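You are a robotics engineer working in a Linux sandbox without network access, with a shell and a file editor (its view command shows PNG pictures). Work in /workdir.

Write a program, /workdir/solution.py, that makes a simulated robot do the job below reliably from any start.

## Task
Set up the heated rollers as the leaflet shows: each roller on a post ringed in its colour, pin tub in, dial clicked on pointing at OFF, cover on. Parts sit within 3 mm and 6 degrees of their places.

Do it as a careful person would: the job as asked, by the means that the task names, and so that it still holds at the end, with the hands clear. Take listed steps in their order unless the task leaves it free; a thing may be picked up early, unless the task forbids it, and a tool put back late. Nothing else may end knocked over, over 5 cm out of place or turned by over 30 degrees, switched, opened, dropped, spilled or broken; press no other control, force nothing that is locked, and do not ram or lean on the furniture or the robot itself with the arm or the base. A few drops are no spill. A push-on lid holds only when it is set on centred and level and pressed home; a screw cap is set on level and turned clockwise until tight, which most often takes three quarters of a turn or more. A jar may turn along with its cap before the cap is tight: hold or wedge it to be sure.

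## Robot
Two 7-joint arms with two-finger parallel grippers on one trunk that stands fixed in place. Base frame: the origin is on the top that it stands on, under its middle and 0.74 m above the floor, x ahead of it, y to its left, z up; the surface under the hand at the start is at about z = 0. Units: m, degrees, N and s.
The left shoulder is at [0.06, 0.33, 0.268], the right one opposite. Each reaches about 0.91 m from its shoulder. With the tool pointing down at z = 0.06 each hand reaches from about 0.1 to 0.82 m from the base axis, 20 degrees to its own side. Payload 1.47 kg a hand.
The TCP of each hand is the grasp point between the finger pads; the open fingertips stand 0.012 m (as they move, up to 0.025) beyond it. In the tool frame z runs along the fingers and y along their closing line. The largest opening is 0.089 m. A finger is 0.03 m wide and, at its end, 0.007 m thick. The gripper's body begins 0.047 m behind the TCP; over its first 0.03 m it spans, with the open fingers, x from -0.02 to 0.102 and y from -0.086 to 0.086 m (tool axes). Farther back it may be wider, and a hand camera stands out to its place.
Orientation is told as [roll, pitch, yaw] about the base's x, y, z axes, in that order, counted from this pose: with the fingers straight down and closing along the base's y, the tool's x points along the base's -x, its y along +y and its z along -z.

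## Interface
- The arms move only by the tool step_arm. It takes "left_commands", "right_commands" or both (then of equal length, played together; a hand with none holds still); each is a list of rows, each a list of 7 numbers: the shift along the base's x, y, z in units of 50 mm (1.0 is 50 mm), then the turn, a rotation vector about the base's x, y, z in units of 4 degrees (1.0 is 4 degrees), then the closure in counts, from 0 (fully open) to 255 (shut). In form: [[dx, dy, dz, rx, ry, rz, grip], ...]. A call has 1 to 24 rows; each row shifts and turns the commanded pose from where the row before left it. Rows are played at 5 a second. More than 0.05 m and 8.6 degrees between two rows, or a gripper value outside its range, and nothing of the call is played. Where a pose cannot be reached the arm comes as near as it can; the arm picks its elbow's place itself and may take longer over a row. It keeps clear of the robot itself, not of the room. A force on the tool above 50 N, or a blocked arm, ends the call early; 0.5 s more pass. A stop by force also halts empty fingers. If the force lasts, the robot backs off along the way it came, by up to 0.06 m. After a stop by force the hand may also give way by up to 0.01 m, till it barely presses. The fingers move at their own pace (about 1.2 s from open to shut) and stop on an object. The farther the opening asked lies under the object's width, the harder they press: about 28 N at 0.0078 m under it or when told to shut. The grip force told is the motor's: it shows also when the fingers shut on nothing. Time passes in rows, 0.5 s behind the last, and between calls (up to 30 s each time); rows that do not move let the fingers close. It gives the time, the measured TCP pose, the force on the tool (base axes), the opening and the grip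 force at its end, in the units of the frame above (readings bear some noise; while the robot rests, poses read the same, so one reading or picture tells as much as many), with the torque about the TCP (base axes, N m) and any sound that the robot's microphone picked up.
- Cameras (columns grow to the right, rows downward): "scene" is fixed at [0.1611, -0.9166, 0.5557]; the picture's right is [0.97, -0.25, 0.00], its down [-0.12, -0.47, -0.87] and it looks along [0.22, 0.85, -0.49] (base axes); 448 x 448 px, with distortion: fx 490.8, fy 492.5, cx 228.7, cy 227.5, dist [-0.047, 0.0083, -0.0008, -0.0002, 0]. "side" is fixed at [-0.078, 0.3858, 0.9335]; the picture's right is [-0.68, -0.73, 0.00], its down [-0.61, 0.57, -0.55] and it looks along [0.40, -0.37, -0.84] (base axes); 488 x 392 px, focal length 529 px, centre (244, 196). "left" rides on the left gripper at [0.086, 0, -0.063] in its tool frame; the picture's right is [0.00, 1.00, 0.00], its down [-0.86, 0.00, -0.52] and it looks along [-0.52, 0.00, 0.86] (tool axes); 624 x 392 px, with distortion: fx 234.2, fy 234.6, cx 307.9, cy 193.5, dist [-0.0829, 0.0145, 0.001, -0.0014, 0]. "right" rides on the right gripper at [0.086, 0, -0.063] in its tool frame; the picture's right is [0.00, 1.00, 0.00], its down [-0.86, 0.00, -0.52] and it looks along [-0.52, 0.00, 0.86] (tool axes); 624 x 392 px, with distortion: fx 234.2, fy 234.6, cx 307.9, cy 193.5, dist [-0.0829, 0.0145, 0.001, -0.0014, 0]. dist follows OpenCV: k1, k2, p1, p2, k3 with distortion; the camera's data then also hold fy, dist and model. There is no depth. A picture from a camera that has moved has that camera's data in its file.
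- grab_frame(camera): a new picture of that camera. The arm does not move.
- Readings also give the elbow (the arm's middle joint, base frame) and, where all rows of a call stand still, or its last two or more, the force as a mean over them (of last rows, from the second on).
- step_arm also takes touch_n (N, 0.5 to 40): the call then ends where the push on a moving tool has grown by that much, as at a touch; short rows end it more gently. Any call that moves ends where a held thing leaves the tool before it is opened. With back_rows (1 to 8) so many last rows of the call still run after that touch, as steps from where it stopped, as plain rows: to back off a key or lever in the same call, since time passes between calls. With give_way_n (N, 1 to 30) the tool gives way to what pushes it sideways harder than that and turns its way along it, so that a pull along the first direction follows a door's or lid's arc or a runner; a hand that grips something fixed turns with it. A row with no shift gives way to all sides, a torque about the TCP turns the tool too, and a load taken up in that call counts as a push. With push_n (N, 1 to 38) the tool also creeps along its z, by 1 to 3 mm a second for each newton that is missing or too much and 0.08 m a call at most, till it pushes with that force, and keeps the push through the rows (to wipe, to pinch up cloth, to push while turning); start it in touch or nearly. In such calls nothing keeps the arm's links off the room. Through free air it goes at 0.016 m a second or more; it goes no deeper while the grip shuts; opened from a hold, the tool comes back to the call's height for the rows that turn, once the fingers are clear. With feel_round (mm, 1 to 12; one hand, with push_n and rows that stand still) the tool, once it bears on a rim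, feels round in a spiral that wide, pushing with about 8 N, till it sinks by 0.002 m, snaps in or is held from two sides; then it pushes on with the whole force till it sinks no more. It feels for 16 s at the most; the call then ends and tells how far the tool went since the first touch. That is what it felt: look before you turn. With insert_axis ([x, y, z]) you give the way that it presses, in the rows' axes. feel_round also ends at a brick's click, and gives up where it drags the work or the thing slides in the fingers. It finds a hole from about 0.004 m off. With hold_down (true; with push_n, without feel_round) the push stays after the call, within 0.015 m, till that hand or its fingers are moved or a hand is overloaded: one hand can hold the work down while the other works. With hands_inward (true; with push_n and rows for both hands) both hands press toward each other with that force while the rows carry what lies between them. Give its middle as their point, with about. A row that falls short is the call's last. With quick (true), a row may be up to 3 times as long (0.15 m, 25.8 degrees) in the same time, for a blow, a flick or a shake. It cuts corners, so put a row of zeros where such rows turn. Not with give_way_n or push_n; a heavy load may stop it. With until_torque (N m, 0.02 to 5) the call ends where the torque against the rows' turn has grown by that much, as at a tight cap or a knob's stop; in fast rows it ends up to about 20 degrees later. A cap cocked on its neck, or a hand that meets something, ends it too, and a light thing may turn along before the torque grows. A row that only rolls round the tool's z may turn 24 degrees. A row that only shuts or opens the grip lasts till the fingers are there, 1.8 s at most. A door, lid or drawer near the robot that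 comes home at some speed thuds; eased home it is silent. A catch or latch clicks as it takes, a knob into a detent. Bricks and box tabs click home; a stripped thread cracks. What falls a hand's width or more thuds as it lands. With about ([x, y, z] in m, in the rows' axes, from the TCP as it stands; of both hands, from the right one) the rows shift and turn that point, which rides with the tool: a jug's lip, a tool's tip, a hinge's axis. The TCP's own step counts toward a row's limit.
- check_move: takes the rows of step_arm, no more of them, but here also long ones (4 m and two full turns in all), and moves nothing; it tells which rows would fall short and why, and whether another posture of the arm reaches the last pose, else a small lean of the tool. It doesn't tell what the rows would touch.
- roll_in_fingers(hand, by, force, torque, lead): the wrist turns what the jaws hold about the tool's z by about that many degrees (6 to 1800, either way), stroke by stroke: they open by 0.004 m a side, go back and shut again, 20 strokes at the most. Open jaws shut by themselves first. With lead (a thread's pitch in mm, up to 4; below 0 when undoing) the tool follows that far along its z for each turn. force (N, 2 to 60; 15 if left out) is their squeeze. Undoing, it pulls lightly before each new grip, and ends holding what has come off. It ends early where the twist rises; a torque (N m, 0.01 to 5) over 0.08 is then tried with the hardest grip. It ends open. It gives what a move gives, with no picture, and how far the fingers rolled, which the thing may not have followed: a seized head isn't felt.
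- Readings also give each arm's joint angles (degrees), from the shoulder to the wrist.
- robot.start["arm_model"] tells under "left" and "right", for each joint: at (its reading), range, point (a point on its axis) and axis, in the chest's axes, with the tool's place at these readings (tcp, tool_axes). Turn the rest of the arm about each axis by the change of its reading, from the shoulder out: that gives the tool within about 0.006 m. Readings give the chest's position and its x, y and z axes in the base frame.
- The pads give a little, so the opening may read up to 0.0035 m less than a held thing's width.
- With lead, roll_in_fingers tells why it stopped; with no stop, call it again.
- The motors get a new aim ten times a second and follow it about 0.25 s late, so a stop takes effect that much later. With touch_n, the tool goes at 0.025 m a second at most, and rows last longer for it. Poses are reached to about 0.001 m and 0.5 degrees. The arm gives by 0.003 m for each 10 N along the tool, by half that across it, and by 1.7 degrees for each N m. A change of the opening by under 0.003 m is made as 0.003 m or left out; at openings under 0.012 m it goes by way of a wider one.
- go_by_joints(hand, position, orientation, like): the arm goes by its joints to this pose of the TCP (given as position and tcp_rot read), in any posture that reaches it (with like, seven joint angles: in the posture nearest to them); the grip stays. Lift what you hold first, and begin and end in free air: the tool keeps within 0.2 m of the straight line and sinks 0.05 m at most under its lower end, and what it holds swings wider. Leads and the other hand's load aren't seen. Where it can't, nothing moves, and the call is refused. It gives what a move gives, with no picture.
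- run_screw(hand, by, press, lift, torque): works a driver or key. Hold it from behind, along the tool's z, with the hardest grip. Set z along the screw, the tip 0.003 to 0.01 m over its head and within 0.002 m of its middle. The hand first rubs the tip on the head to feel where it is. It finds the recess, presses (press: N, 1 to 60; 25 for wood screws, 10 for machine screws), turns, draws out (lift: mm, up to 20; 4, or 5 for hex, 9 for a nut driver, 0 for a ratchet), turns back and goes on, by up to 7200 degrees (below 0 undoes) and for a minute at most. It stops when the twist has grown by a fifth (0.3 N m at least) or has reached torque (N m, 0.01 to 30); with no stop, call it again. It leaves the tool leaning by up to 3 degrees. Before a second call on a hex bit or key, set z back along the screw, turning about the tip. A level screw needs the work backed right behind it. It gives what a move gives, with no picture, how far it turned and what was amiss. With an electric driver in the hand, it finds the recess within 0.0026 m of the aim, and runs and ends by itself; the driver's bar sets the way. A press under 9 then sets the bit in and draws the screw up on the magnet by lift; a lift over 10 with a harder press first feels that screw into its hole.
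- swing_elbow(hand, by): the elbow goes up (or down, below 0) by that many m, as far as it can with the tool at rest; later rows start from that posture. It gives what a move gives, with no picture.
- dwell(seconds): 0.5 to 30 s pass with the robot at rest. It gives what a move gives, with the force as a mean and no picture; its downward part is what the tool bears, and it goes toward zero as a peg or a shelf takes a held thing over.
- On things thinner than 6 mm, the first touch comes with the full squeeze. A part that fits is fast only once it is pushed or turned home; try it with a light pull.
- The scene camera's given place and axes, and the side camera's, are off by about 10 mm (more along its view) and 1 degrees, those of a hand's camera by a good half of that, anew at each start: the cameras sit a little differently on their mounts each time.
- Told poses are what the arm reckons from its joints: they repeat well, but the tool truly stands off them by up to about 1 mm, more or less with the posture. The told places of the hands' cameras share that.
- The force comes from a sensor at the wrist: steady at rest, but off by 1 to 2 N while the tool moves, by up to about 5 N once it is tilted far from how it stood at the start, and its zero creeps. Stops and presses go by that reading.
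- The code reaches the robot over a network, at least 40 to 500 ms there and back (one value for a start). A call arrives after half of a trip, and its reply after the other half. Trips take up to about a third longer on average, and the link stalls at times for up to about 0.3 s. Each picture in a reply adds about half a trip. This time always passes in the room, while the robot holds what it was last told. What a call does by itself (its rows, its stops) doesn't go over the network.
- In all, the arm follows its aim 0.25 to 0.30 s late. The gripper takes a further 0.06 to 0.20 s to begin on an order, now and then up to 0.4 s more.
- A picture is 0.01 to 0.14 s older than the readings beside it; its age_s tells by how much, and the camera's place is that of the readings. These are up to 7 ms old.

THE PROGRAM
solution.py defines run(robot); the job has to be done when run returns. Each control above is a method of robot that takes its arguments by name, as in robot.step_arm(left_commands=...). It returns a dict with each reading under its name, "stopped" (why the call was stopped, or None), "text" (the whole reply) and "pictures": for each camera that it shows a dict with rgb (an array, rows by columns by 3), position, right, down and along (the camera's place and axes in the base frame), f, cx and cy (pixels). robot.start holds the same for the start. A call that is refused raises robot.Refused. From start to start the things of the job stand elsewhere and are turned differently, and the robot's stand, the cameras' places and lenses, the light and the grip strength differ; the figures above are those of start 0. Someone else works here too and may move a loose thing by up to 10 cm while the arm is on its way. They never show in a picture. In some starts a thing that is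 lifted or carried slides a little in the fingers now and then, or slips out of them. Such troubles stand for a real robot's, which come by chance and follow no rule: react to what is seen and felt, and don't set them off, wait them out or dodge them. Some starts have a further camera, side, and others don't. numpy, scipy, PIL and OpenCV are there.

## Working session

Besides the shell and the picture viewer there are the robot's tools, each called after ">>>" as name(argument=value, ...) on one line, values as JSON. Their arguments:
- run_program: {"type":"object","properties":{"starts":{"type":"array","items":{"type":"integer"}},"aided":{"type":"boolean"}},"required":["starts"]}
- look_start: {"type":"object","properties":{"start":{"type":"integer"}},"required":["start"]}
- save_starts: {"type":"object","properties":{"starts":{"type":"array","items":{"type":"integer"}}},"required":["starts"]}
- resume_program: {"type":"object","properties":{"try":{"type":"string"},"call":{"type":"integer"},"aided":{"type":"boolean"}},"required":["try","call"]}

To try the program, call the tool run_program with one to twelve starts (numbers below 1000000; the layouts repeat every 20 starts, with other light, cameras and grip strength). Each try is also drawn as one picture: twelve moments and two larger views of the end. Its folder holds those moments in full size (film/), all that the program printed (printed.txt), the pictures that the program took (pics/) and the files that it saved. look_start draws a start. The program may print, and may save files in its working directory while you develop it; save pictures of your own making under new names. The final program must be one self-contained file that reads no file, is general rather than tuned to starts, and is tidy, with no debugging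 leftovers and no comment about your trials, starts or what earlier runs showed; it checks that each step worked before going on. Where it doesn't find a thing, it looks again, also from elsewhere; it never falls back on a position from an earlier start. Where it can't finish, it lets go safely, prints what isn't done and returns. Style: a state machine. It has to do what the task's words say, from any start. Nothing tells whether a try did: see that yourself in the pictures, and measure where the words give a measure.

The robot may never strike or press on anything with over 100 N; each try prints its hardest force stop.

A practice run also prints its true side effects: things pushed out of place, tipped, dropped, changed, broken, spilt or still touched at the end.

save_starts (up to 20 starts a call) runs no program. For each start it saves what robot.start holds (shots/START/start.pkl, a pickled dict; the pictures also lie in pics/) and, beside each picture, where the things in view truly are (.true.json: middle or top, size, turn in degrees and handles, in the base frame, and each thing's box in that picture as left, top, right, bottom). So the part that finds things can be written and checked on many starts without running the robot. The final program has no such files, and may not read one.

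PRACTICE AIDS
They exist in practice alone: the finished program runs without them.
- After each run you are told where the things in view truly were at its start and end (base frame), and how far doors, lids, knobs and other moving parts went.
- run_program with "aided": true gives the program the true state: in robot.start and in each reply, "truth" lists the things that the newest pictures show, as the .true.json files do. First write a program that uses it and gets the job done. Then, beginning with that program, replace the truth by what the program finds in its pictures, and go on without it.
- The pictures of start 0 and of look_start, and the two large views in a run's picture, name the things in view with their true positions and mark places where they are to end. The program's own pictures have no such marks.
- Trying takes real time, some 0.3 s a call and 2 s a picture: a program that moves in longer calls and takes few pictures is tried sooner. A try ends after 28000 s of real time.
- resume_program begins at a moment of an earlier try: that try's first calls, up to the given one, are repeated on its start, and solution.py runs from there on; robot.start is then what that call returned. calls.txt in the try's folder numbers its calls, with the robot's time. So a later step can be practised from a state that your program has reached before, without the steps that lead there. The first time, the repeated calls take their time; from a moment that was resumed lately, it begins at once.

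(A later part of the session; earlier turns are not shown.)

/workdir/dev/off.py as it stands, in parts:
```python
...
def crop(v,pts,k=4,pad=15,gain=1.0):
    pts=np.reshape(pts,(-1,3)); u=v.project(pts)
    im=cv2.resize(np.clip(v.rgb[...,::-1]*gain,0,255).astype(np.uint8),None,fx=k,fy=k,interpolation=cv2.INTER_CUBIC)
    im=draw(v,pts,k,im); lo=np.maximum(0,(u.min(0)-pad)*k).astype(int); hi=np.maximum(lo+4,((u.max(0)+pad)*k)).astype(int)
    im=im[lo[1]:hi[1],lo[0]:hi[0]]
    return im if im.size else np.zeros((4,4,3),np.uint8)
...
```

```bash
cd /workdir/dev; cat -n src/80_job.py
```

```text
     1	# ---------------------------------------------------------------- the job
     2	
     3	MOST_STEPS, MOST_TROUBLES, MOST_INSERTIONS = 500, 14, 3
     4	EASY_COST, STOP_COST, MOST_COST = 4.5, 2, 25
     5	OVER_ROLLERS, ARMS_APART = 0.128, 0.04
     6	
     7	
     8	class Job:
     9	    """The state machine. Each state is a method that returns the next one; Trouble in any leads to recover."""
    10	
    11	    def __init__(self, robot):
    12	        self.arms = [Arm(robot, "right"), Arm(robot, "left")]
    13	        self.world = World()
    14	        self.arm, self.plan, self.doubtful, self.holding = self.arms[0], None, None, False
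    15	        self.surveys = self.troubles = self.insertions = 0
    16	        self.inspected = self.confused = self.steep = False
    17	
    18	    def run(self):
    19	        state = self.clear_table_top
    20	        for _ in range(MOST_STEPS):
    21	            try:
    22	                state = state()
    23	            except (Trouble, ValueError) as trouble:  # ValueError comes from a fit that has nothing to go by.
    24	                print(f"{state.__name__}: {trouble}")
    25	                log('TROUBLE', trouble)
    26	                self.troubles += 1
    27	                state = self.recover if self.troubles <= MOST_TROUBLES + 3 * self.holding else None
    28	            if not state:
    29	                break
    30	        self.finish()
    31	
    32	    # ---- moving and looking
    33	
    34	    def other(self, arm):
    35	        return self.arms[self.arms[0] is arm]
    36	
    37	    def stand(self, arm, tight=False):
    38	        """The robot's fixed parts, as wide as this arm has to keep off them."""
    39	        own, other = [LEAST_KEEP_OUT] * 2 if tight else (OWN_KEEP_OUT, OTHER_KEEP_OUT)
    40	        return MAST + arm.column(own) + self.other(arm).column(other)
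    41	
    42	    def obstacles(self, arm, things=ANY_CLUTTER):
    43	        return self.stand(arm) + self.other(arm).links(ARMS_APART) + [TABLE, BACK_WALL, ANY_PART] + things
    44	
    45	    def planner(self, part, tight=False):
    46	        return Planner(self.world, part, {arm: self.stand(arm, tight) for arm in self.arms}, tight)
    47	
    48	    def look(self):
    49	        arm, other = self.arm, self.other(self.arm)
    50	        return arm.look(MAST + arm.column() + arm.links()[:FOREARM.stop] + other.column() + other.links())
    51	
    52	    def look_from(self, eye, target, headings=ALL_HEADINGS):
    53	        """A list with the view from there; an empty one if the camera can't get there."""
    54	        reached = self.arm.swing_to_any(view_poses(eye, target, headings), self.obstacles(self.arm))
    55	        return [self.look()] if reached else []
    56	
    57	    def park(self, arm):
    58	        place = np.array([0.33, 0.55 * np.sign(arm.chain.shoulder[1]), 0.36])
    59	        tools = [Pose(place, roll.R @ TOOL_DOWN) for roll in ROLLS[::3]]
    60	        if np.linalg.norm(arm.pose.p - place) > 0.02 and not arm.swing_to_any(tools, self.obstacles(arm)):
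    61	            raise Trouble(f"the {arm.side} arm finds no way aside")
    62	
    63	    def use(self, arm):
    64	        self.park(self.other(arm))
    65	        self.arm = arm
    66	
    67	    def withdraw(self):
    68	        """Lift the hand, with what it holds, clear of everything on the table."""
    69	        load = (self.plan.part.kind, self.plan.hold) if self.holding else ()
    70	        if lift_needed(self.arm.pose, *load) > 0.003:
    71	            hover, bend, top = way_up(self.arm.pose, self.steep, *load)
    72	            self.arm.move(hover, 0.012)
    73	            self.arm.move_through(bend, top)
    74	
    75	    def reach_over(self, contact, things, hand_balls):
    76	        """Swing to the top of a contact. Tells whether the robot would go down from there; if not, it is shunned."""
    77	        arm = self.arm
    78	        hover, bend, top = contact.way
    79	        if (arm.swing(contact.posture, top, self.obstacles(arm, things), hand_balls)
    80	                and arm.can_move(bend, hover, contact.tool)):
    81	            self.steep = contact.steep
    82	            return True
    83	        arm.shun(contact.tool, contact.posture)
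    84	        log('SHUN')
    85	        return False
    86	
    87	    def view_heater(self):
    88	        """Look at the heater from all round and learn where it is; the first time, also how the camera sits."""
    89	        arm, world, shift = self.arm, self.world, 0.4 * self.surveys
    90	        side = np.sign(arm.chain.shoulder[1])
    91	        eye = np.array([0.33, 0.05 * side, 0.46]) + 0.06 * np.sin([shift, 2 * shift, 0])
    92	        views = self.look_from(eye, (0.31, 0, 0), np.radians([180, 170, 190, 0]))
    93	        if not views:
    94	            raise Trouble("there is no way to look at the heater")
    95	        screens = [solid for part in world.parts if part.seat and part.kind is not COVER for solid in part.solids()]
    96	        guesses = [pose for pose in (world.heater, spot_heater(views)) if pose]
    97	        if not guesses:
    98	            raise Trouble("the heater is not to be seen")
    99	        pose = guesses[-1]
   100	        if arm.camera.calibrated:
   101	            fits = [fit_heater(guess, views, FLAT_SPREAD, screens) for guess in guesses]
   102	            pose = max(fits, key=lambda fit: fit.support).pose
   103	        for angle in side * (np.radians(135 + 90 * np.arange(4)) + shift):
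   104	            eye = pose.p + 0.07 * np.array([np.cos(angle), np.sin(angle), 0]) + 0.33 * UP
   105	            views += self.look_from(eye, pose.p + 0.04 * UP, angle + np.radians([0, -15, 15, -30, 30]))
   106	        if arm.camera.calibrated:
   107	            fit = fit_heater(pose, views, FLAT_SPREAD, screens)
   108	        else:
   109	            fit = calibrate(arm.camera, views, spot_heater(views) or pose)
   110	            if fit.support < 0.7 or len(views) < 3:
   111	                arm.camera = None
   112	                raise Trouble("the pictures of the heater do not agree")
   113	        log('heater', fit.pose.p, fit.pose.R[:2, 0], fit.support, arm.camera.correction)
   114	        if fit.support > 0.4:
   115	            world.place_heater(fit.pose)
   116	        return views
   117	
   118	    def view_side(self):
   119	        """Look over this arm's half of the table, from other places each time."""
   120	        side, views = np.sign(self.arm.chain.shoulder[1]), []
   121	        middle = np.array([0.33, (0.30, 0.38, 0.24)[self.surveys % 3] * side, 0])
   122	        for offset in circle(4) @ turn(UP * 0.5 * self.surveys) * (0.17, 0.24 * side, 0):
   123	            views += self.look_from(middle + offset + 0.40 * UP, middle + 0.3 * offset)
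   124	        return views
   125	
   126	    # ---- the part in the hand
   127	
   128	    def still_held(self):
   129	        return abs(self.arm.opening - self.plan.part.kind.width) < 0.0045
   130	
   131	    def measure_hold(self, view):
   132	        """Learn from the view how the part sits in the fingers. Tells whether that is about as it was."""
   133	        plan, kind = self.plan, self.plan.part.kind
   134	        if not self.still_held():
   135	            raise Trouble(f"the {kind.name} has slipped out")
   136	        fit = fit_held(kind, view, plan.hold, 0.1 if self.insertions else 0.22)
   137	        pose = kind is DIAL and DIAL.find_mark(fit.pose, [view], ()) or fit.pose
   138	        slide = (plan.hold @ PADS).step_to(pose.inverse() @ view.tool @ PADS)
   139	        log('hold', fit.hits, fit.expected, (slide[:3] * 1000).round(1), np.degrees(slide[3:]).round(1))
   140	        plan.hold = pose.inverse() @ view.tool
   141	        if plan.goal.seat and (fit.support < kind.least_support or kind.top_evidence(pose, [view], ()) < -0.8):
   142	            raise Trouble(f"the {kind.name} is not in the fingers as it should be")
   143	        return np.linalg.norm(slide[:3]) < 0.008 and np.linalg.norm(slide[3:]) < np.radians(8)
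   144	
   145	    def measure_heater(self, view):
   146	        """Learn from the view exactly where the heater is. Tells whether it is about where it was."""
   147	        held = self.plan.part.kind.solids(view.tool @ self.plan.hold.inverse())
   148	        screens = self.world.part_solids(self.plan.part) + held * (self.plan.part.kind is not COVER)
   149	        fit = fit_heater(self.world.heater, [view], [0.002, 0.002, 4e-4, 1e-3, 1e-3, 0.005], screens)
   150	        d = self.world.heater.step_to(fit.pose)
   151	        log('heater sup %.2f' % fit.support, fit.expected, d[:3] * 1000, np.degrees(d[3:]))
   152	        if fit.support > 0.4:
   153	            self.world.place_heater(fit.pose)
   154	        return fit.support > 0.25 or fit.expected.sum() < 40
   155	
   156	    def tool_over_goal(self, height):
   157	        return (self.world.heater @ self.plan.goal.seat).shifted(UP * height) @ self.plan.hold
   158	
   159	    def height_over_goal(self):
   160	        return self.arm.pose.p[2] - self.tool_over_goal(0).p[2]
   161	
   162	    def nearest_arms(self, part):
   163	        return sorted(self.arms, key=lambda arm: np.linalg.norm(arm.chain.shoulder - part.pose.p))
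   164	
   165	    def plan_to(self, part, goals, most_cost, tight=False):
   166	        return self.planner(part, tight).plan(self.nearest_arms(part), goals, most_cost)
   167	
   168	    def plan_via_spots(self, part, most_cost, stops, tight=False):
   169	        """The first move of the cheapest way to a seat with at most so many stops on spots; None if there is none.
   170	        Its cost is that of the whole way."""
   171	        world, start = self.world, part.pose
   172	        best = self.plan_to(part, world.seat_goals(part.kind), most_cost, tight)
   173	        for lying in (False, True)[:min(stops, 1 + (start.tilt > 45))]:
   174	            left = (best.cost if best else most_cost) - STOP_COST
   175	            first = self.plan_to(part, world.spot_goals(part, lying), left, tight)
   176	            if first:
   177	                part.pose = first.goal.pose
   178	                rest = self.plan_via_spots(part, left - first.cost, int(lying))
   179	                part.pose = start
   180	                if rest:
   181	                    best, first.cost = first, first.cost + STOP_COST + rest.cost
   182	        return best
   183	
   184	    # ---- states
   185	
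   186	    def clear_table_top(self):
   187	        for arm in self.arms:
   188	            if arm.pose.p[2] < 0.33:
   189	                arm.move(arm.pose.shifted(UP * (0.33 - arm.pose.p[2])))
   190	        return self.survey
   191	
   192	    def survey(self):
   193	        """Find the heater, what sits on it, and everything else on the table."""
   194	        world, views = self.world, []
   195	        try:
   196	            for arm in sorted(self.arms, key=lambda arm: arm is not self.arm):
   197	                self.use(arm)
   198	                new_camera = arm.camera is None
   199	                own = self.view_heater() if new_camera or not views else []
   200	                own += self.view_side()
   201	                if new_camera:
   202	                    world.place_heater(calibrate(arm.camera, own, world.heater).pose)
   203	                views += own
   204	        finally:
   205	            self.surveys += 1
   206	        world.forget_loose()
   207	        world.check_seats(views)
   208	        world.find_loose(views)
   209	        self.inspected, self.confused = True, False
   210	        return self.choose
   211	
   212	    def inspect(self):
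   213	        """See from all round that what was put on the heater sits right."""
   214	        self.inspected = self.world.check_seats(self.view_heater())
   215	        if not self.inspected:
   216	            raise Trouble("something does not sit right on the heater")
   217	        return self.choose
   218	
   219	    def choose(self):
   220	        """Take the first of the parts now due that is easy to bring to its seat."""
   221	        due = self.world.due_kinds()
   222	        if due in ([], [COVER]) and not self.inspected:
   223	            return self.inspect
   224	        if not due:
   225	            return None
   226	        for part in self.world.due_parts():
   227	            if not part.sure:
   228	                self.doubtful = part
   229	                return self.examine
   230	            self.plan = self.plan_to(part, self.world.seat_goals(part.kind), EASY_COST)
   231	            if self.plan:
   232	                return self.approach
   233	        return self.choose_harder
   234	
   235	    def choose_harder(self):
   236	        """Allow awkward holds and a handier place on the way; then a squeeze past a column; then moving a neighbour."""
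   237	        parts = self.world.due_parts()
   238	        if not parts:
   239	            raise Trouble(f"no {self.world.due_kinds()[0].name} is to be seen")
   240	        for arm in self.arms:
   241	            self.park(arm)
   242	        plans = chain((self.plan_via_spots(part, MOST_COST, 2, tight) for tight in (False, True) for part in parts),
   243	                      (self.plan_to(part, self.world.spot_goals(part, part.pose.tilt > 45, parts), MOST_COST)
   244	                       for part in self.world.neighbours(parts)))
   245	        self.plan = next(filter(None, plans), None)
   246	        if not self.plan:
   247	            for arm in self.arms:
   248	                arm.failures.clear()
   249	            raise Trouble(f"no {parts[0].kind.name} can be reached")
   250	        return self.approach
   251	
   252	    def examine(self):
   253	        """Look at the ends of a part whose top has not been seen yet, till it is clear which way up it is."""
   254	        part, kind, screens, views = self.doubtful, self.doubtful.kind, self.world.screens(self.doubtful), []
   255	        self.use(self.nearest_arms(part)[0])
   256	        for tools in end_view_poses(part, screens):
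   257	            if self.arm.swing_to_any(tools, self.obstacles(self.arm, self.world.solids())):
   258	                views.append(self.look())
   259	                fits = [refit_part(kind, way, views, screens) for way in kind.ways_up(part.pose)]
   260	                evidence = [kind.top_evidence(fit.pose, views, screens) for fit in fits]
   261	                log('examine', np.round(evidence, 2), [round(fit.support, 2) for fit in fits])
   262	                if fits[np.argmax(evidence)].support > 0.4:
   263	                    part.pose = fits[np.argmax(evidence)].pose
   264	                    if max(evidence) > 0.5:
   265	                        break
   266	        part.sure = True
   267	        return self.choose
   268	
   269	    def approach(self):
   270	        """Bring the open hand over the part and see exactly where it is."""
   271	        plan, part, kind, arm = self.plan, self.plan.part, self.plan.part.kind, self.plan.arm
   272	        self.use(arm)
   273	        arm.grip(kind.width + SLACK)
   274	        if not self.reach_over(plan.contact, self.world.solids(), HAND_BALLS):
   275	            return self.choose
   276	        arm.move_through(*plan.contact.way[::-1])
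   277	        view, screens = self.look(), self.world.screens(part)
   278	        fit = refit_part(kind, part.pose, [view], screens)
   279	        d = part.pose.step_to(fit.pose)
   280	        evidence = kind.top_evidence(fit.pose, [view], screens)
   281	        log('refit sup %.2f' % fit.support, fit.expected, d[:3] * 1000, np.degrees(d[3:]), 'ev %.1f' % evidence)
   282	        if fit.support < 0.4:
   283	            arm.shun(plan.contact.tool)
   284	            raise Trouble(f"the {kind.name} is not to be seen where it was")
   285	        if evidence < -0.6:
   286	            part.pose = kind.ways_up(fit.pose)[-1]
   287	            self.withdraw()
   288	            return self.choose
   289	        part.pose = fit.pose
   290	        marked = kind is DIAL and DIAL.find_mark(fit.pose, [view], screens)
   291	        if marked:
   292	            log('mark', np.degrees(fit.pose.step_to(marked)[3:]))
   293	            plan.hold, part.pose = marked.inverse() @ fit.pose @ plan.hold, marked
   294	        return self.grasp
   295	
   296	    def grasp(self):
   297	        arm, kind = self.arm, self.plan.part.kind
   298	        tool = self.plan.part.pose @ self.plan.hold
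   299	        self.inspected = self.inspected and kind is COVER
   300	        self.world.dial_clicked &= kind is not DIAL
   301	        arm.move(hover_over(tool, self.steep))
   302	        arm.feel(tool, 4)
   303	        short = tool.local(arm.pose.p)
   304	        if np.linalg.norm(short) > 0.006:
   305	            arm.shun(tool)
   306	            raise Trouble(f"the fingers met something on their way to the {kind.name}")
   307	        self.plan.hold = self.plan.hold @ Pose(short * (1, 0, 1))
   308	        arm.grip(0)
   309	        if not self.still_held():
   310	            arm.shun(tool)
   311	            raise Trouble(f"the fingers did not close on the {kind.name}")
   312	        self.holding, self.insertions, self.plan.part.seat, arm.heard = True, 0, None, ""
   313	        return self.carry
   314	
   315	    def carry(self):
   316	        """Lift the part and bring it over its goal, turned as suits the arm."""
   317	        plan, arm, kind = self.plan, self.arm, self.plan.part.kind
   318	        self.withdraw()
   319	        for roll, contact in self.planner(plan.part).leaves(arm, plan.hold, plan.goal)[:8]:
   320	            if self.reach_over(contact, self.world.solids(plan.part), load_balls(kind, plan.hold)):
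   321	                plan.hold = ROLLS[roll] @ plan.hold
   322	                return self.align if plan.goal.seat else self.set_aside
   323	        raise Trouble(f"there is no way to carry the {kind.name}")
   324	
   325	    def align(self):
   326	        """Come down over the seat in steps, each time seeing where the part and the heater are."""
   327	        kind, seat = self.plan.part.kind, self.plan.goal.seat
   328	        high, low = OVER_ROLLERS - seat.p[2], kind.mouth + 0.008
   329	        for height in (high, low) if self.height_over_goal() > high else (low,):
   330	            self.arm.move(self.tool_over_goal(height), 0.015)
   331	            view = self.look()
   332	            if not self.measure_hold(view):
   333	                return self.carry
   334	            if not self.measure_heater(view) and height == high:
   335	                raise Trouble("the heater is no longer where it was")
   336	        self.arm.move(self.tool_over_goal(kind.mouth + 0.005))
   337	        return self.insert
   338	
   339	    def insert(self):
   340	        """Lower the part by touch till it is home; if it catches on a rim, feel round for the way in."""
   341	        arm, kind = self.arm, self.plan.part.kind
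   342	        self.insertions += 1
   343	        self.inspected = False
   344	        if not arm.feel(self.tool_over_goal(max(0.001, kind.mouth - 0.010)), 12, 0.0015):
   345	            arm.feel(self.tool_over_goal(-0.002), 8, 0.003)
   346	        log('height', self.height_over_goal())
   347	        home = min(0.6 * kind.mouth, 0.010)
   348	        if self.height_over_goal() > home:
   349	            arm.stay(3, push_n=10, feel_round=5, insert_axis=[0, 0, -1])
   350	            log('height', self.height_over_goal())
   351	        if self.height_over_goal() < home:
   352	            return self.point_dial if kind is DIAL else self.release
   353	        arm.play(arm.rows(arm.pose.shifted(UP * (kind.mouth + 0.012 - self.height_over_goal())), 0.004))
   354	        if self.insertions == MOST_INSERTIONS:
   355	            raise Trouble(f"the {kind.name} does not go home")
   356	        return self.align
   357	
   358	    def point_dial(self):
   359	        """Leave the dial on its spindle and see from above where it points; turn it till that is OFF."""
   360	        arm, part, tool = self.arm, self.plan.part, self.arm.pose
   361	        part.pose = seat = self.world.heater @ self.plan.goal.seat
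   362	        self.holding = False
   363	        for turns_left in (3, 2, 1, 0):
   364	            arm.grip(DIAL.width + SLACK)
   365	            self.withdraw()
   366	            views, screens = [self.look()], self.world.screens(part)
   367	            fit = fit_part(DIAL, seat.shifted(0.002 * UP), views, screens, 0.001, 0.05, (4, 3, 2))
   368	            marked = DIAL.find_mark(fit.pose, views, screens)
   369	            log('point', fit.support, seat.step_to(fit.pose)[:3] * 1000, marked and np.degrees(seat.step_to(marked)[3:]))
   370	            if fit.support < 0.5 or not marked:
   371	                raise Trouble("the dial does not sit on its spindle")
   372	            off = seat.step_to(marked)[5]
   373	            arm.move_through(*way_up(tool, self.steep)[1::-1])
   374	            if abs(off) < np.radians(1.5 if turns_left else 4) or "snap" in arm.heard:
   375	                return self.click
   376	            if turns_left:
   377	                arm.feel(tool, 4)
   378	                arm.grip(0)
   379	                tool = seat @ Pose(R=turn(-UP * off)) @ seat.inverse() @ arm.pose
   380	                arm.move(tool)
   381	        raise Trouble("the dial does not stay pointing at OFF")
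   382	
   383	    def click(self):
   384	        """Press the dial with the closed fingertips till it snaps on."""
   385	        arm, seat = self.arm, self.plan.part.pose
   386	        arm.grip(0)
   387	        lowest = arm.pose.at([np.clip(-0.3 * arm.pose.R[2, 0], -0.015, 0.015), 0, tip_reach(0)])
   388	        tool = arm.pose.shifted(seat.at(UP * DIAL.height) - lowest)
   389	        arm.move(tool.shifted(0.008 * UP), 0.006)
   390	        for newtons in (28, 38):
   391	            if "snap" not in arm.heard:
   392	                arm.feel(tool.shifted(-0.022 * UP), newtons, 0.001)
   393	                arm.move(tool.shifted(0.008 * UP), 0.006)
   394	        self.world.dial_clicked = "snap" in arm.heard
   395	        if not self.world.dial_clicked:
   396	            raise Trouble("the dial does not click on")
   397	        return self.release
   398	
   399	    def set_aside(self):
   400	        plan, arm = self.plan, self.arm
   401	        arm.move_through(*way_up(plan.goal.pose @ plan.hold, self.steep)[1::-1])
   402	        if not self.measure_hold(self.look()):
   403	            return self.carry
   404	        tool = plan.goal.pose @ plan.hold
   405	        arm.move(hover_over(tool, self.steep))
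   406	        if not arm.feel(tool.shifted(-0.003 * UP), 3):
   407	            arm.feel(tool.shifted(-0.04 * UP), 3, 0.002)
   408	        return self.release
   409	
   410	    def release(self):
   411	        part, goal = self.plan.part, self.plan.goal
   412	        self.arm.grip(part.kind.width + SLACK)
   413	        self.holding = False
   414	        part.seat, part.pose = goal.seat, self.world.heater @ goal.seat if goal.seat else goal.pose
   415	        self.withdraw()
   416	        if self.confused:
   417	            return self.survey
   418	        return self.inspect if goal.seat and not self.world.is_seated(part, [self.look()]) else self.choose
   419	
   420	    def recover(self):
   421	        """Get the hand empty and clear of the table, then look everything over."""
   422	        arm, self.confused = self.arm, True
   423	        arm.stay(3)
   424	        self.holding = self.holding and self.still_held()
   425	        if not self.holding and self.plan:
   426	            arm.grip(max(arm.opening, self.plan.part.kind.width + SLACK))
   427	        with suppress(Trouble):
   428	            self.withdraw()
   429	        return self.put_back if self.holding else self.survey
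   430	
   431	    def put_back(self):
   432	        """Find a free place for the part in the hand; failing that, take it back the way that it came."""
   433	        plan, world, kind = self.plan, self.world, self.plan.part.kind
   434	        planner = self.planner(plan.part)
   435	        for goal in world.spot_goals(plan.part, False) + world.spot_goals(plan.part, True) + [plan.part]:
   436	            if planner.leaves(self.arm, plan.hold, goal):
   437	                plan.goal = goal
   438	                return self.carry
   439	        if not self.reach_over(plan.contact, world.solids(plan.part), load_balls(kind, plan.hold)):
   440	            raise Trouble(f"there is no place for the {kind.name}")
   441	        self.arm.shun(plan.contact.tool)
   442	        plan.goal = Part(kind, plan.contact.tool @ plan.hold.inverse())
   443	        return self.set_aside
   444	
   445	    # ---- the end
   446	
   447	    def let_go(self):
   448	        if self.holding:
   449	            self.arm.feel(self.arm.pose.shifted(-UP * self.arm.pose.p[2]), 4, 0.015)
   450	            self.arm.grip(self.plan.part.kind.width + SLACK)
   451	            self.holding = False
   452	        self.withdraw()
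   453	
   454	    def finish(self):
   455	        """Set down what is still in the hand, take the hands away and tell what is left to do."""
   456	        for step in [self.let_go] + [partial(self.park, arm) for arm in self.arms]:
   457	            try:
   458	                step()
   459	            except Trouble as trouble:
   460	                print(f"finish: {trouble}")
   461	        left = [kind.name for kind in KINDS for seat in kind.seats if self.world.is_free(seat)]
   462	        print("Not done: " + ", ".join(left) if left else "The heated rollers are set up.")
   463	
   464	
   465	def run(robot):
   466	    Job(robot).run()
```

```bash
cd /workdir/dev; cat off.py; cat sim.py; cat src/70_world.py
```

```text
import glob,pickle,sys,os,json,time
_d=os.path.dirname(os.path.abspath(__file__))
for _f in sorted(glob.glob(_d+'/src/*.py')): exec(compile(open(_f).read(),_f,'exec'),globals())
sys.path.insert(0,_d)
from mont import mont
def robot_solids(A): return MAST+[x for a in A for x in a.column()]
Arm.solids=Arm.links
np.set_printoptions(precision=4,suppress=True,linewidth=170)
def load(run,pat='v*.pkl'):
    D=[pickle.load(open(f,'rb')) for f in sorted(glob.glob(run+'/'+pat))]
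    cams={}
    for c in('left','right'):
        p=[d['pic'] for d in D if d.get('cam','right')==c]
        if p: cams[c]=Camera(neutral_gain(p[:1]))
    V=[]
    for d in D:
        c=d.get('cam','right'); r=d['read']
        tool=Pose(r[c+'_position'],Rotation.from_euler('xyz',r[c+'_tcp_rot'],degrees=True).as_matrix()@TOOL_DOWN)
        v=View(d['pic'],cams[c],tool,r[c+'_gripper_width']); v.side=c; v.d=d; V.append(v)
    return V
def truth(start):
    T=[]
    for c in('scene','left','right','side'):
        for t in json.load(open(f'/workdir/shots/{start%20}/pics/000_{c}.true.json'))['things']:
            if not any(u['name']==t['name'] and u['centre']==t['centre'] for u in T): T.append(t)
    return T
def draw(v,pts,k=2,im=None,col=(0,255,0)):
    if im is None: im=cv2.resize(v.rgb[...,::-1],None,fx=k,fy=k,interpolation=cv2.INTER_CUBIC)
    for u in v.project(np.reshape(pts,(-1,3))):
        if np.abs(u).max()<2000: cv2.circle(im,tuple(np.round(((u+0.5)*k-0.5)*16).astype(int).tolist()),14,col,-1,cv2.LINE_AA,4)
    return im
def calibrated(run,start):
    """survey run -> views with calibrated cameras, heater pose"""
    V=load('/workdir/runs/'+run); f=f'/workdir/dev/cal2_{run}.pkl'
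    if os.path.exists(f): c=pickle.load(open(f,'rb'))
    else:
        c={}
        for W in (V[:5],V[10:15]):
            fit=calibrate(W[0].camera,W,spot_heater(W[:1]))
            c[W[0].side]=(W[0].camera.correction,fit.pose.p,fit.pose.R)
        pickle.dump(c,open(f,'wb'))
    for v in V: v.camera.correction=c[v.side][0]; v.camera.calibrated=True
    return V,{k:Pose(*x[1:]) for k,x in c.items()},c
def rect(v,frame,lo,hi,z,px=0.0002):
    xs=np.arange(lo[0],hi[0],px); ys=np.arange(hi[1],lo[1],-px)
    X,Y=np.meshgrid(xs,ys); P=frame.at(np.stack([X,Y,np.full_like(X,z)],-1))
    u=v.project(P).astype(np.float32)
    return cv2.remap(v.rgb[...,::-1].copy(),u,None,cv2.INTER_CUBIC)
def crop(v,pts,k=4,pad=15,gain=1.0):
    pts=np.reshape(pts,(-1,3)); u=v.project(pts)
    im=cv2.resize(np.clip(v.rgb[...,::-1]*gain,0,255).astype(np.uint8),None,fx=k,fy=k,interpolation=cv2.INTER_CUBIC)
    im=draw(v,pts,k,im); lo=np.maximum(0,(u.min(0)-pad)*k).astype(int); hi=np.maximum(lo+4,((u.max(0)+pad)*k)).astype(int)
    im=im[lo[1]:hi[1],lo[0]:hi[0]]
    return im if im.size else np.zeros((4,4,3),np.uint8)
def wire(b,step=0.005):
    P=[]
    for i in range(3):
        for s in grid((-1,1),(-1,1)):
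            t=np.linspace(-1,1,int(2*b.half[i]/step)+2); q=np.zeros((len(t),3)); q[:,i]=t; q[:,[(i+1)%3,(i+2)%3]]=s; P.append(q*b.half)
    return b.pose.at(np.concatenate(P))
class Fake:
    class Refused(Exception): pass
    def __init__(s,n): s.start=pickle.load(open(f'/workdir/shots/{n%20}/start.pkl','rb'))
def loadw(run,first=1,last=999,cams=None):
    V=[]; cams={} if cams is None else cams; st=int(run.split('start')[1])%20; r=Fake(st); A={s:Arm(r,s) for s in('left','right')}
    for f in sorted(glob.glob(f'/workdir/runs/{run}/w*.pkl'))[first-1:last]:
        d=pickle.load(open(f,'rb')); c=d['side']
        if c not in cams: cams[c]=Camera(neutral_gain([d['pic']]))
        A[c].posture=d['posture']
        v=View(d['pic'],cams[c],Pose(*d['tool']),d['opening'],robot_solids(A.values())+A[c].solids()[:6]); v.side=c; v.d=d; V.append(v)
    return V
def surveyed(run):
    """-> views (calibrated), heater pose"""
    if run.startswith('004'):
        V,H,c=calibrated(run,0); st=int(run.split('start')[1]); r=Fake(st); A={s:Arm(r,s) for s in('left','right')}
        for v in V:
            A[v.side].posture=np.radians(v.d['read'][v.side+'_joint angles']); v.links=robot_solids(A.values())+A[v.side].solids()[:6]; v.cache={}
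        return V,H['left']
    V=loadw(run,1,18); f=f'/workdir/dev/cal2_{run}.pkl'
    if os.path.exists(f): c=pickle.load(open(f,'rb'))
    else:
        c={}
        for side in('right','left'):
            W=[v for v in V if v.side==side][:5]
            fit=calibrate(W[0].camera,W,spot_heater(W[:1]))
            c[side]=(W[0].camera.correction,fit.pose.p,fit.pose.R); print(run,side,'support',fit.support)
        pickle.dump(c,open(f,'wb'))
    for v in V: v.camera.correction=c[v.side][0]; v.camera.calibrated=True
    return V,Pose(*c['left'][1:])
RUNS=['004_start0','005_start1','004_start2','005_start3','005_start4','004_start5','004_start14']
def log(*a): print(*a)
def loadn(run,n):
    d=pickle.load(open(f'/workdir/runs/{run}/w{int(n):03d}.pkl','rb')); first=[pickle.load(open(f,'rb')) for f in sorted(glob.glob(f'/workdir/runs/{run}/w*.pkl'))[:14]]
    cam=Camera(neutral_gain([[x for x in first if x['side']==d['side']][0]['pic']])); cam.correction=d['correction']; cam.calibrated=True
    v=View(d['pic'],cam,Pose(*d['tool']),d['opening']); v.side=d['side']; v.d=d; return v
def show_edges(v,pose,outlines,solids=(),reach=3,k=4,pad=15,gain=1.0):
    O=outlines(pose.local(v.eye().p)); pts=pose.at(np.concatenate([o.points for o in O])); e=Edges(v,pose,O,reach,solids)
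    im=cv2.resize(np.clip(v.rgb[...,::-1]*gain,0,255).astype(np.uint8),None,fx=k,fy=k,interpolation=cv2.INTER_CUBIC)
    seen=v.sees(pts,solids); draw(v,pts[~seen],k,im,(255,0,0)); draw(v,pts[seen],k,im,(0,255,255))
    m=e.misfit(pose); u=v.project(pose.at(e.points))
    for a,b in zip(u,u-m[:,None]*e.normals): cv2.circle(im,tuple(np.round(((b+0.5)*k-0.5)*16).astype(int).tolist()),28,(0,255,0),-1,cv2.LINE_AA,4)
    u=v.project(pts); lo=np.maximum(0,(u.min(0)-pad)*k).astype(int); hi=((u.max(0)+pad)*k).astype(int)
    return im[lo[1]:hi[1],lo[0]:hi[0]]
def restore(run,n):
    d=pickle.load(open(f'/workdir/runs/{run}/s{int(n):03d}.pkl','rb')); job=Job(Fake(int(run.split('start')[1]))); w=job.world
    P=lambda p:p and Pose(*p); B=lambda b:Box(P(b[0]),-b[1],b[1]); S=lambda s:Part(KINDS[s[0]],P(s[1]),None if s[2] is None else KINDS[s[0]].seats[s[2]],s[3])
    w.heater,w.furnishings,w.boards,w.spots,w.parts=P(d['heater']),[B(b) for b in d['furn']],[B(b) for b in d['boards']],d['spots'],[S(s) for s in d['parts']]
    for a,(q,p,o) in zip(job.arms,d['arms']): a.posture,a.pose,a.opening=q,P(p),o
    job.arm,job.holding=job.arms[d['arm']],d['holding']; pl=d['plan']
    if pl and pl['part'] is not None: job.plan=Plan(w.parts[pl['part']],job.arms[pl['arm']],P(pl['hold']),Contact(P(pl['tool']),False,[P(pl['top'])]*3,pl['posture'],0),S(pl['goal']),0)
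    return job
phi=lambda h:np.sign(h.R[2,0]+1e-6)*degrees_between(-h.axis,UP)
def survey_views(run,last=18):
    V=loadw(run,1,last)
    for v in V: v.camera.correction=[x for x in V if x.side==v.side][-1].d['correction']; v.camera.calibrated=True
    return V
from off import *
import re
NAMES={'pink roller':'pink hair','purple roller':'purple hair','teal roller':'teal hair','pin tub':'pin tub','dial':'heat dial','cover':'roller cover'}
def first_world(run):
    for line in open(f'/workdir/runs/{run}/log.txt'):
        m=re.search(r'STATE choose s(\d+)',line)
        if m: return restore(run,m[1])
def swing(self,posture,tool,solids,balls):
    for r in self.chain.routes(self.posture,posture,solids,balls):
        self.posture,self.pose=posture,tool; return True
    return False
Arm.swing=swing; Arm.can_move=lambda s,*g:True
_S=np.concatenate([s.skin(0.005) for s in finger_solids(0.040)+PALM_SOLIDS+WRIST_SOLIDS])
def can_reach(self,tool):
    P=tool.at(_S); P=P[P[:,2]<0.16]; d=np.array([from_column(p) for p in P]); a=np.abs(np.degrees(np.arctan2(d[:,1],d[:,0])))
    can_reach.n+=1
    return (np.linalg.norm(d,axis=1)>np.interp(a,[40,80],[0.079,0.0675])).all()
can_reach.n=0
Arm.can_reach=can_reach
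def log_plan(best):
    import off
    part=best.part
    off.log('PLAN', part.kind.name, part.pose.p, 'tilt %.0f' % part.pose.tilt, best.arm.side, 'phi %.0f' % (np.sign(best.hold.R[2, 0] + 1e-6) * degrees_between(-best.hold.axis, UP)), 'cost %.1f' % best.cost, 'seat' if best.goal.seat else (best.goal.pose.p, round(best.goal.pose.tilt)), 'STEEP' * bool(best.contact.steep), np.degrees(best.contact.posture).round())
def simulate(job,verbose=False):
    import off
    out=[]; off.log=lambda *a: out.append(' '.join(map(str,a)))
    for p in job.world.parts: p.sure=True
    job.world.dial_clicked=True; t0=time.time()
    for k in range(60):
        job.inspected=True
        try:
            st=job.choose()
            if st is None: break
            if st==job.choose_harder: job.choose_harder()
            pl=job.plan; log_plan(pl); job.use(pl.arm)
            if not job.reach_over(pl.contact,job.world.solids(),HAND_BALLS): continue
            job.carry()
        except Trouble as t:
            out.append('TROUBLE %s'%t); break
        pl.part.seat,pl.part.pose=pl.goal.seat,pl.goal.pose
    print('  %d plans %.0fs oracle %d'%(sum('PLAN' in x for x in out),time.time()-t0,can_reach.n),flush=True); can_reach.n=0
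    for i,x in enumerate(out):
        c=re.search(r'cost ([\d.]+)',x)
        if verbose or not c or float(c[1])>4.0 or 'seat' not in x: print('   ',i,re.sub(r' +',' ',x.replace('PLAN ','').replace(' roller',''))[:170],flush=True)
if __name__=='__main__':
    for run in sys.argv[1:]:
        print(run); simulate(first_world(run))
# ---------------------------------------------------------------- what is known of the table

NEIGHBOURLY = 0.12


class Part:
    """A part at a pose. seat is its place on the heater if it sits there; sure tells that its top has been seen."""

    def __init__(self, kind, pose, seat=None, sure=True):
        self.kind, self.pose, self.seat, self.sure = kind, pose, seat, sure

    def solids(self):
        return self.kind.solids(self.pose)


class World:
    def __init__(self):
        self.heater, self.parts, self.dial_clicked = None, [], False
        self.furnishings, self.boards, self.spots = [], [], []

    def place_heater(self, pose):
        self.heater = Pose.flat(*pose.p[:2], np.arctan2(pose.R[1, 0], pose.R[0, 0]))
        for part in self.parts:
            if part.seat:
                part.pose = self.heater @ part.seat

    def part_solids(self, without=None):
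        return [solid for part in self.parts if part is not without for solid in part.solids()]

    def solids(self, without=None):
        return self.furnishings + heater_solids(self.heater) + self.part_solids(without)

    def screens(self, part):
        """What may hide the part from a camera: not the clear cover, nor a post within the part."""
        solids = self.furnishings + heater_solids(self.heater)
        solids += [solid for other in self.parts if other is not part and other.kind is not COVER
                   for solid in other.solids()]
        return [solid for solid in solids if part.solids()[0].distance(solid.pose.p) > 0]

    def due_kinds(self):
        """The kinds that are still wanted for the leaflet's first unfinished step."""
        return next(filter(None, ([kind for kind in step if self.seat_goals(kind)] for step in STEPS)), [])

    def loose(self, kinds):
        parts = [part for part in self.parts if part.kind in kinds and not part.seat]
        return sorted(parts, key=lambda part: (kinds.index(part.kind), part.pose.tilt))

    def due_parts(self):
        """The loose parts that are wanted next. Any that lie on the heater come first, before they are hemmed in."""
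        parts, body = self.loose(self.due_kinds()), heater_solids(self.heater)[0]
        return [part for part in parts if body.distance(np.r_[part.solids()[0].pose.p[:2], BODY_TOP / 2]) < 0] or parts

    def neighbours(self, parts):
        """The other parts close to these that may be moved, the nearest first."""
        middles = np.array([part.solids()[0].pose.p for part in parts])
        gaps = {other: distances(other.solids(), middles, 0.2).min() for other in self.parts
                if other not in parts and (other.kind in ROLLERS or not other.seat)}
        return [other for other in sorted(gaps, key=gaps.get) if gaps[other] < NEIGHBOURLY]

    def is_free(self, seat):
        return all(part.seat is not seat for part in self.parts)

    def seat_goals(self, kind):
        return [Part(kind, self.heater @ seat, seat) for seat in kind.seats if self.is_free(seat)]

    def spot_goals(self, part, lying, far_from=()):
        """The part on a few bare places with room for the hand: upright, or lying with its top toward the robot."""
        kind = part.kind
        room = distances(self.solids(part), self.spots + UP * 0.03, 0.11) - part.solids()[0].radius
        room *= distances([other.solids()[0] for other in far_from], self.spots, 1) > NEIGHBOURLY + kind.height / 2
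        cost = np.linalg.norm(self.spots - (0.38, np.clip(part.pose.p[1], -0.25, 0.25), 0), axis=1) - 3 * room
        spots = []
        for i in np.argsort(cost):
            if room[i] > 0.015 and all(np.linalg.norm(self.spots[i] - spot) > 0.08 for spot in spots):
                spots.append(self.spots[i])
        if not lying:
            return [Part(kind, Pose(spot)) for spot in spots[:4]]
        return [Part(kind, Pose(spot + UP * kind.radius, turn(-Y_AXIS * np.pi / 2)) @ Pose(-UP * kind.height / 2))
                for spot in spots[:4]]

    def is_seated(self, part, views):
        """Whether the views show this part sitting on its seat."""
        kind, screens = part.kind, self.screens(part)
        fit = Fit(part.pose, kind.seat_outlines, views, [0.002] * 3 + [0.002, 0.002, 0.02], screens, (5, 3, 2))
        marked = kind.find_mark(fit.pose, views, screens)
        off = part.pose.step_to(marked or fit.pose)
        log('seated?', kind.name, 'sup %.2f' % fit.support, fit.expected, kind.confirm(fit.pose, views, screens), off[:3] * 1000, np.degrees(off[3:]))
        return (fit.support > 0.5 and (part in self.parts or kind.confirm(fit.pose, views, screens))
                and marked is not None and np.linalg.norm(off[:3]) < 0.003
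                and (len(kind.alike) == len(ROLLS) or abs(off[5]) < np.radians(6)))

    def check_seats(self, views):
        """Go by the views as to what sits on the heater. Tells whether all is as it was thought to be."""
        before = {part.seat for part in self.parts}
        covered = not self.seat_goals(COVER)
        for kind in KINDS[3:] if covered else KINDS[:-1]:
            known = [part for part in self.parts if part.kind is kind and part.seat]
            for part in known + self.seat_goals(kind) * (kind is not DIAL or self.dial_clicked):
                seated = self.is_seated(part, views)
                self.parts = [other for other in self.parts if other is not part] + [part] * bool(seated)
        return before - {None} == {part.seat for part in self.parts} - {None}

    def forget_loose(self):
        self.parts = [part for part in self.parts if part.seat]

    def find_loose(self, views):
        furnishings, boards, spots = find_furnishings(views, self.heater)
        if len(furnishings + boards) >= len(self.furnishings + self.boards):
            self.furnishings, self.boards, self.spots = furnishings, boards, spots
        fixed = self.furnishings + heater_solids(self.heater)
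        for kind in KINDS:
            missing, taken = len(self.seat_goals(kind)), self.part_solids() + self.furnishings
            for pose in find_parts(kind, missing, views, self.heater, fixed, taken) if missing else ():
                self.parts.append(Part(kind, pose, sure=kind.top_evidence(pose, views, fixed + taken) > 1))
        log('FOUND', [(p.kind.name[:4], p.pose.p.round(3).tolist(), round(p.pose.tilt), p.sure) for p in self.parts if not p.seat])
```

```bash
cd /workdir/dev; cat > /tmp/m30.py <<'E'
import glob, os
from PIL import Image, ImageDraw
ims=[]
for d in sorted(glob.glob('/workdir/runs/030_start*')):
    ps=sorted(glob.glob(d+'/pics/*.png'), key=lambda p:int(os.path.basename(p).split('_')[0]))
    im=Image.open(ps[-2]).convert('RGB').crop((130,20,500,372)).resize((444,422))
    ImageDraw.Draw(im).text((4,4),d[-4:]+' '+os.path.basename(ps[-2]),fill=(255,255,0))
    ims.append(im)
M=Image.new('RGB',(444*4,422*3))
for i,im in enumerate(ims): M.paste(im,(444*(i%4),422*(i//4)))
M.save('/workdir/view/end030.png')
E
python /tmp/m30.py
```

```text
(no output)
```

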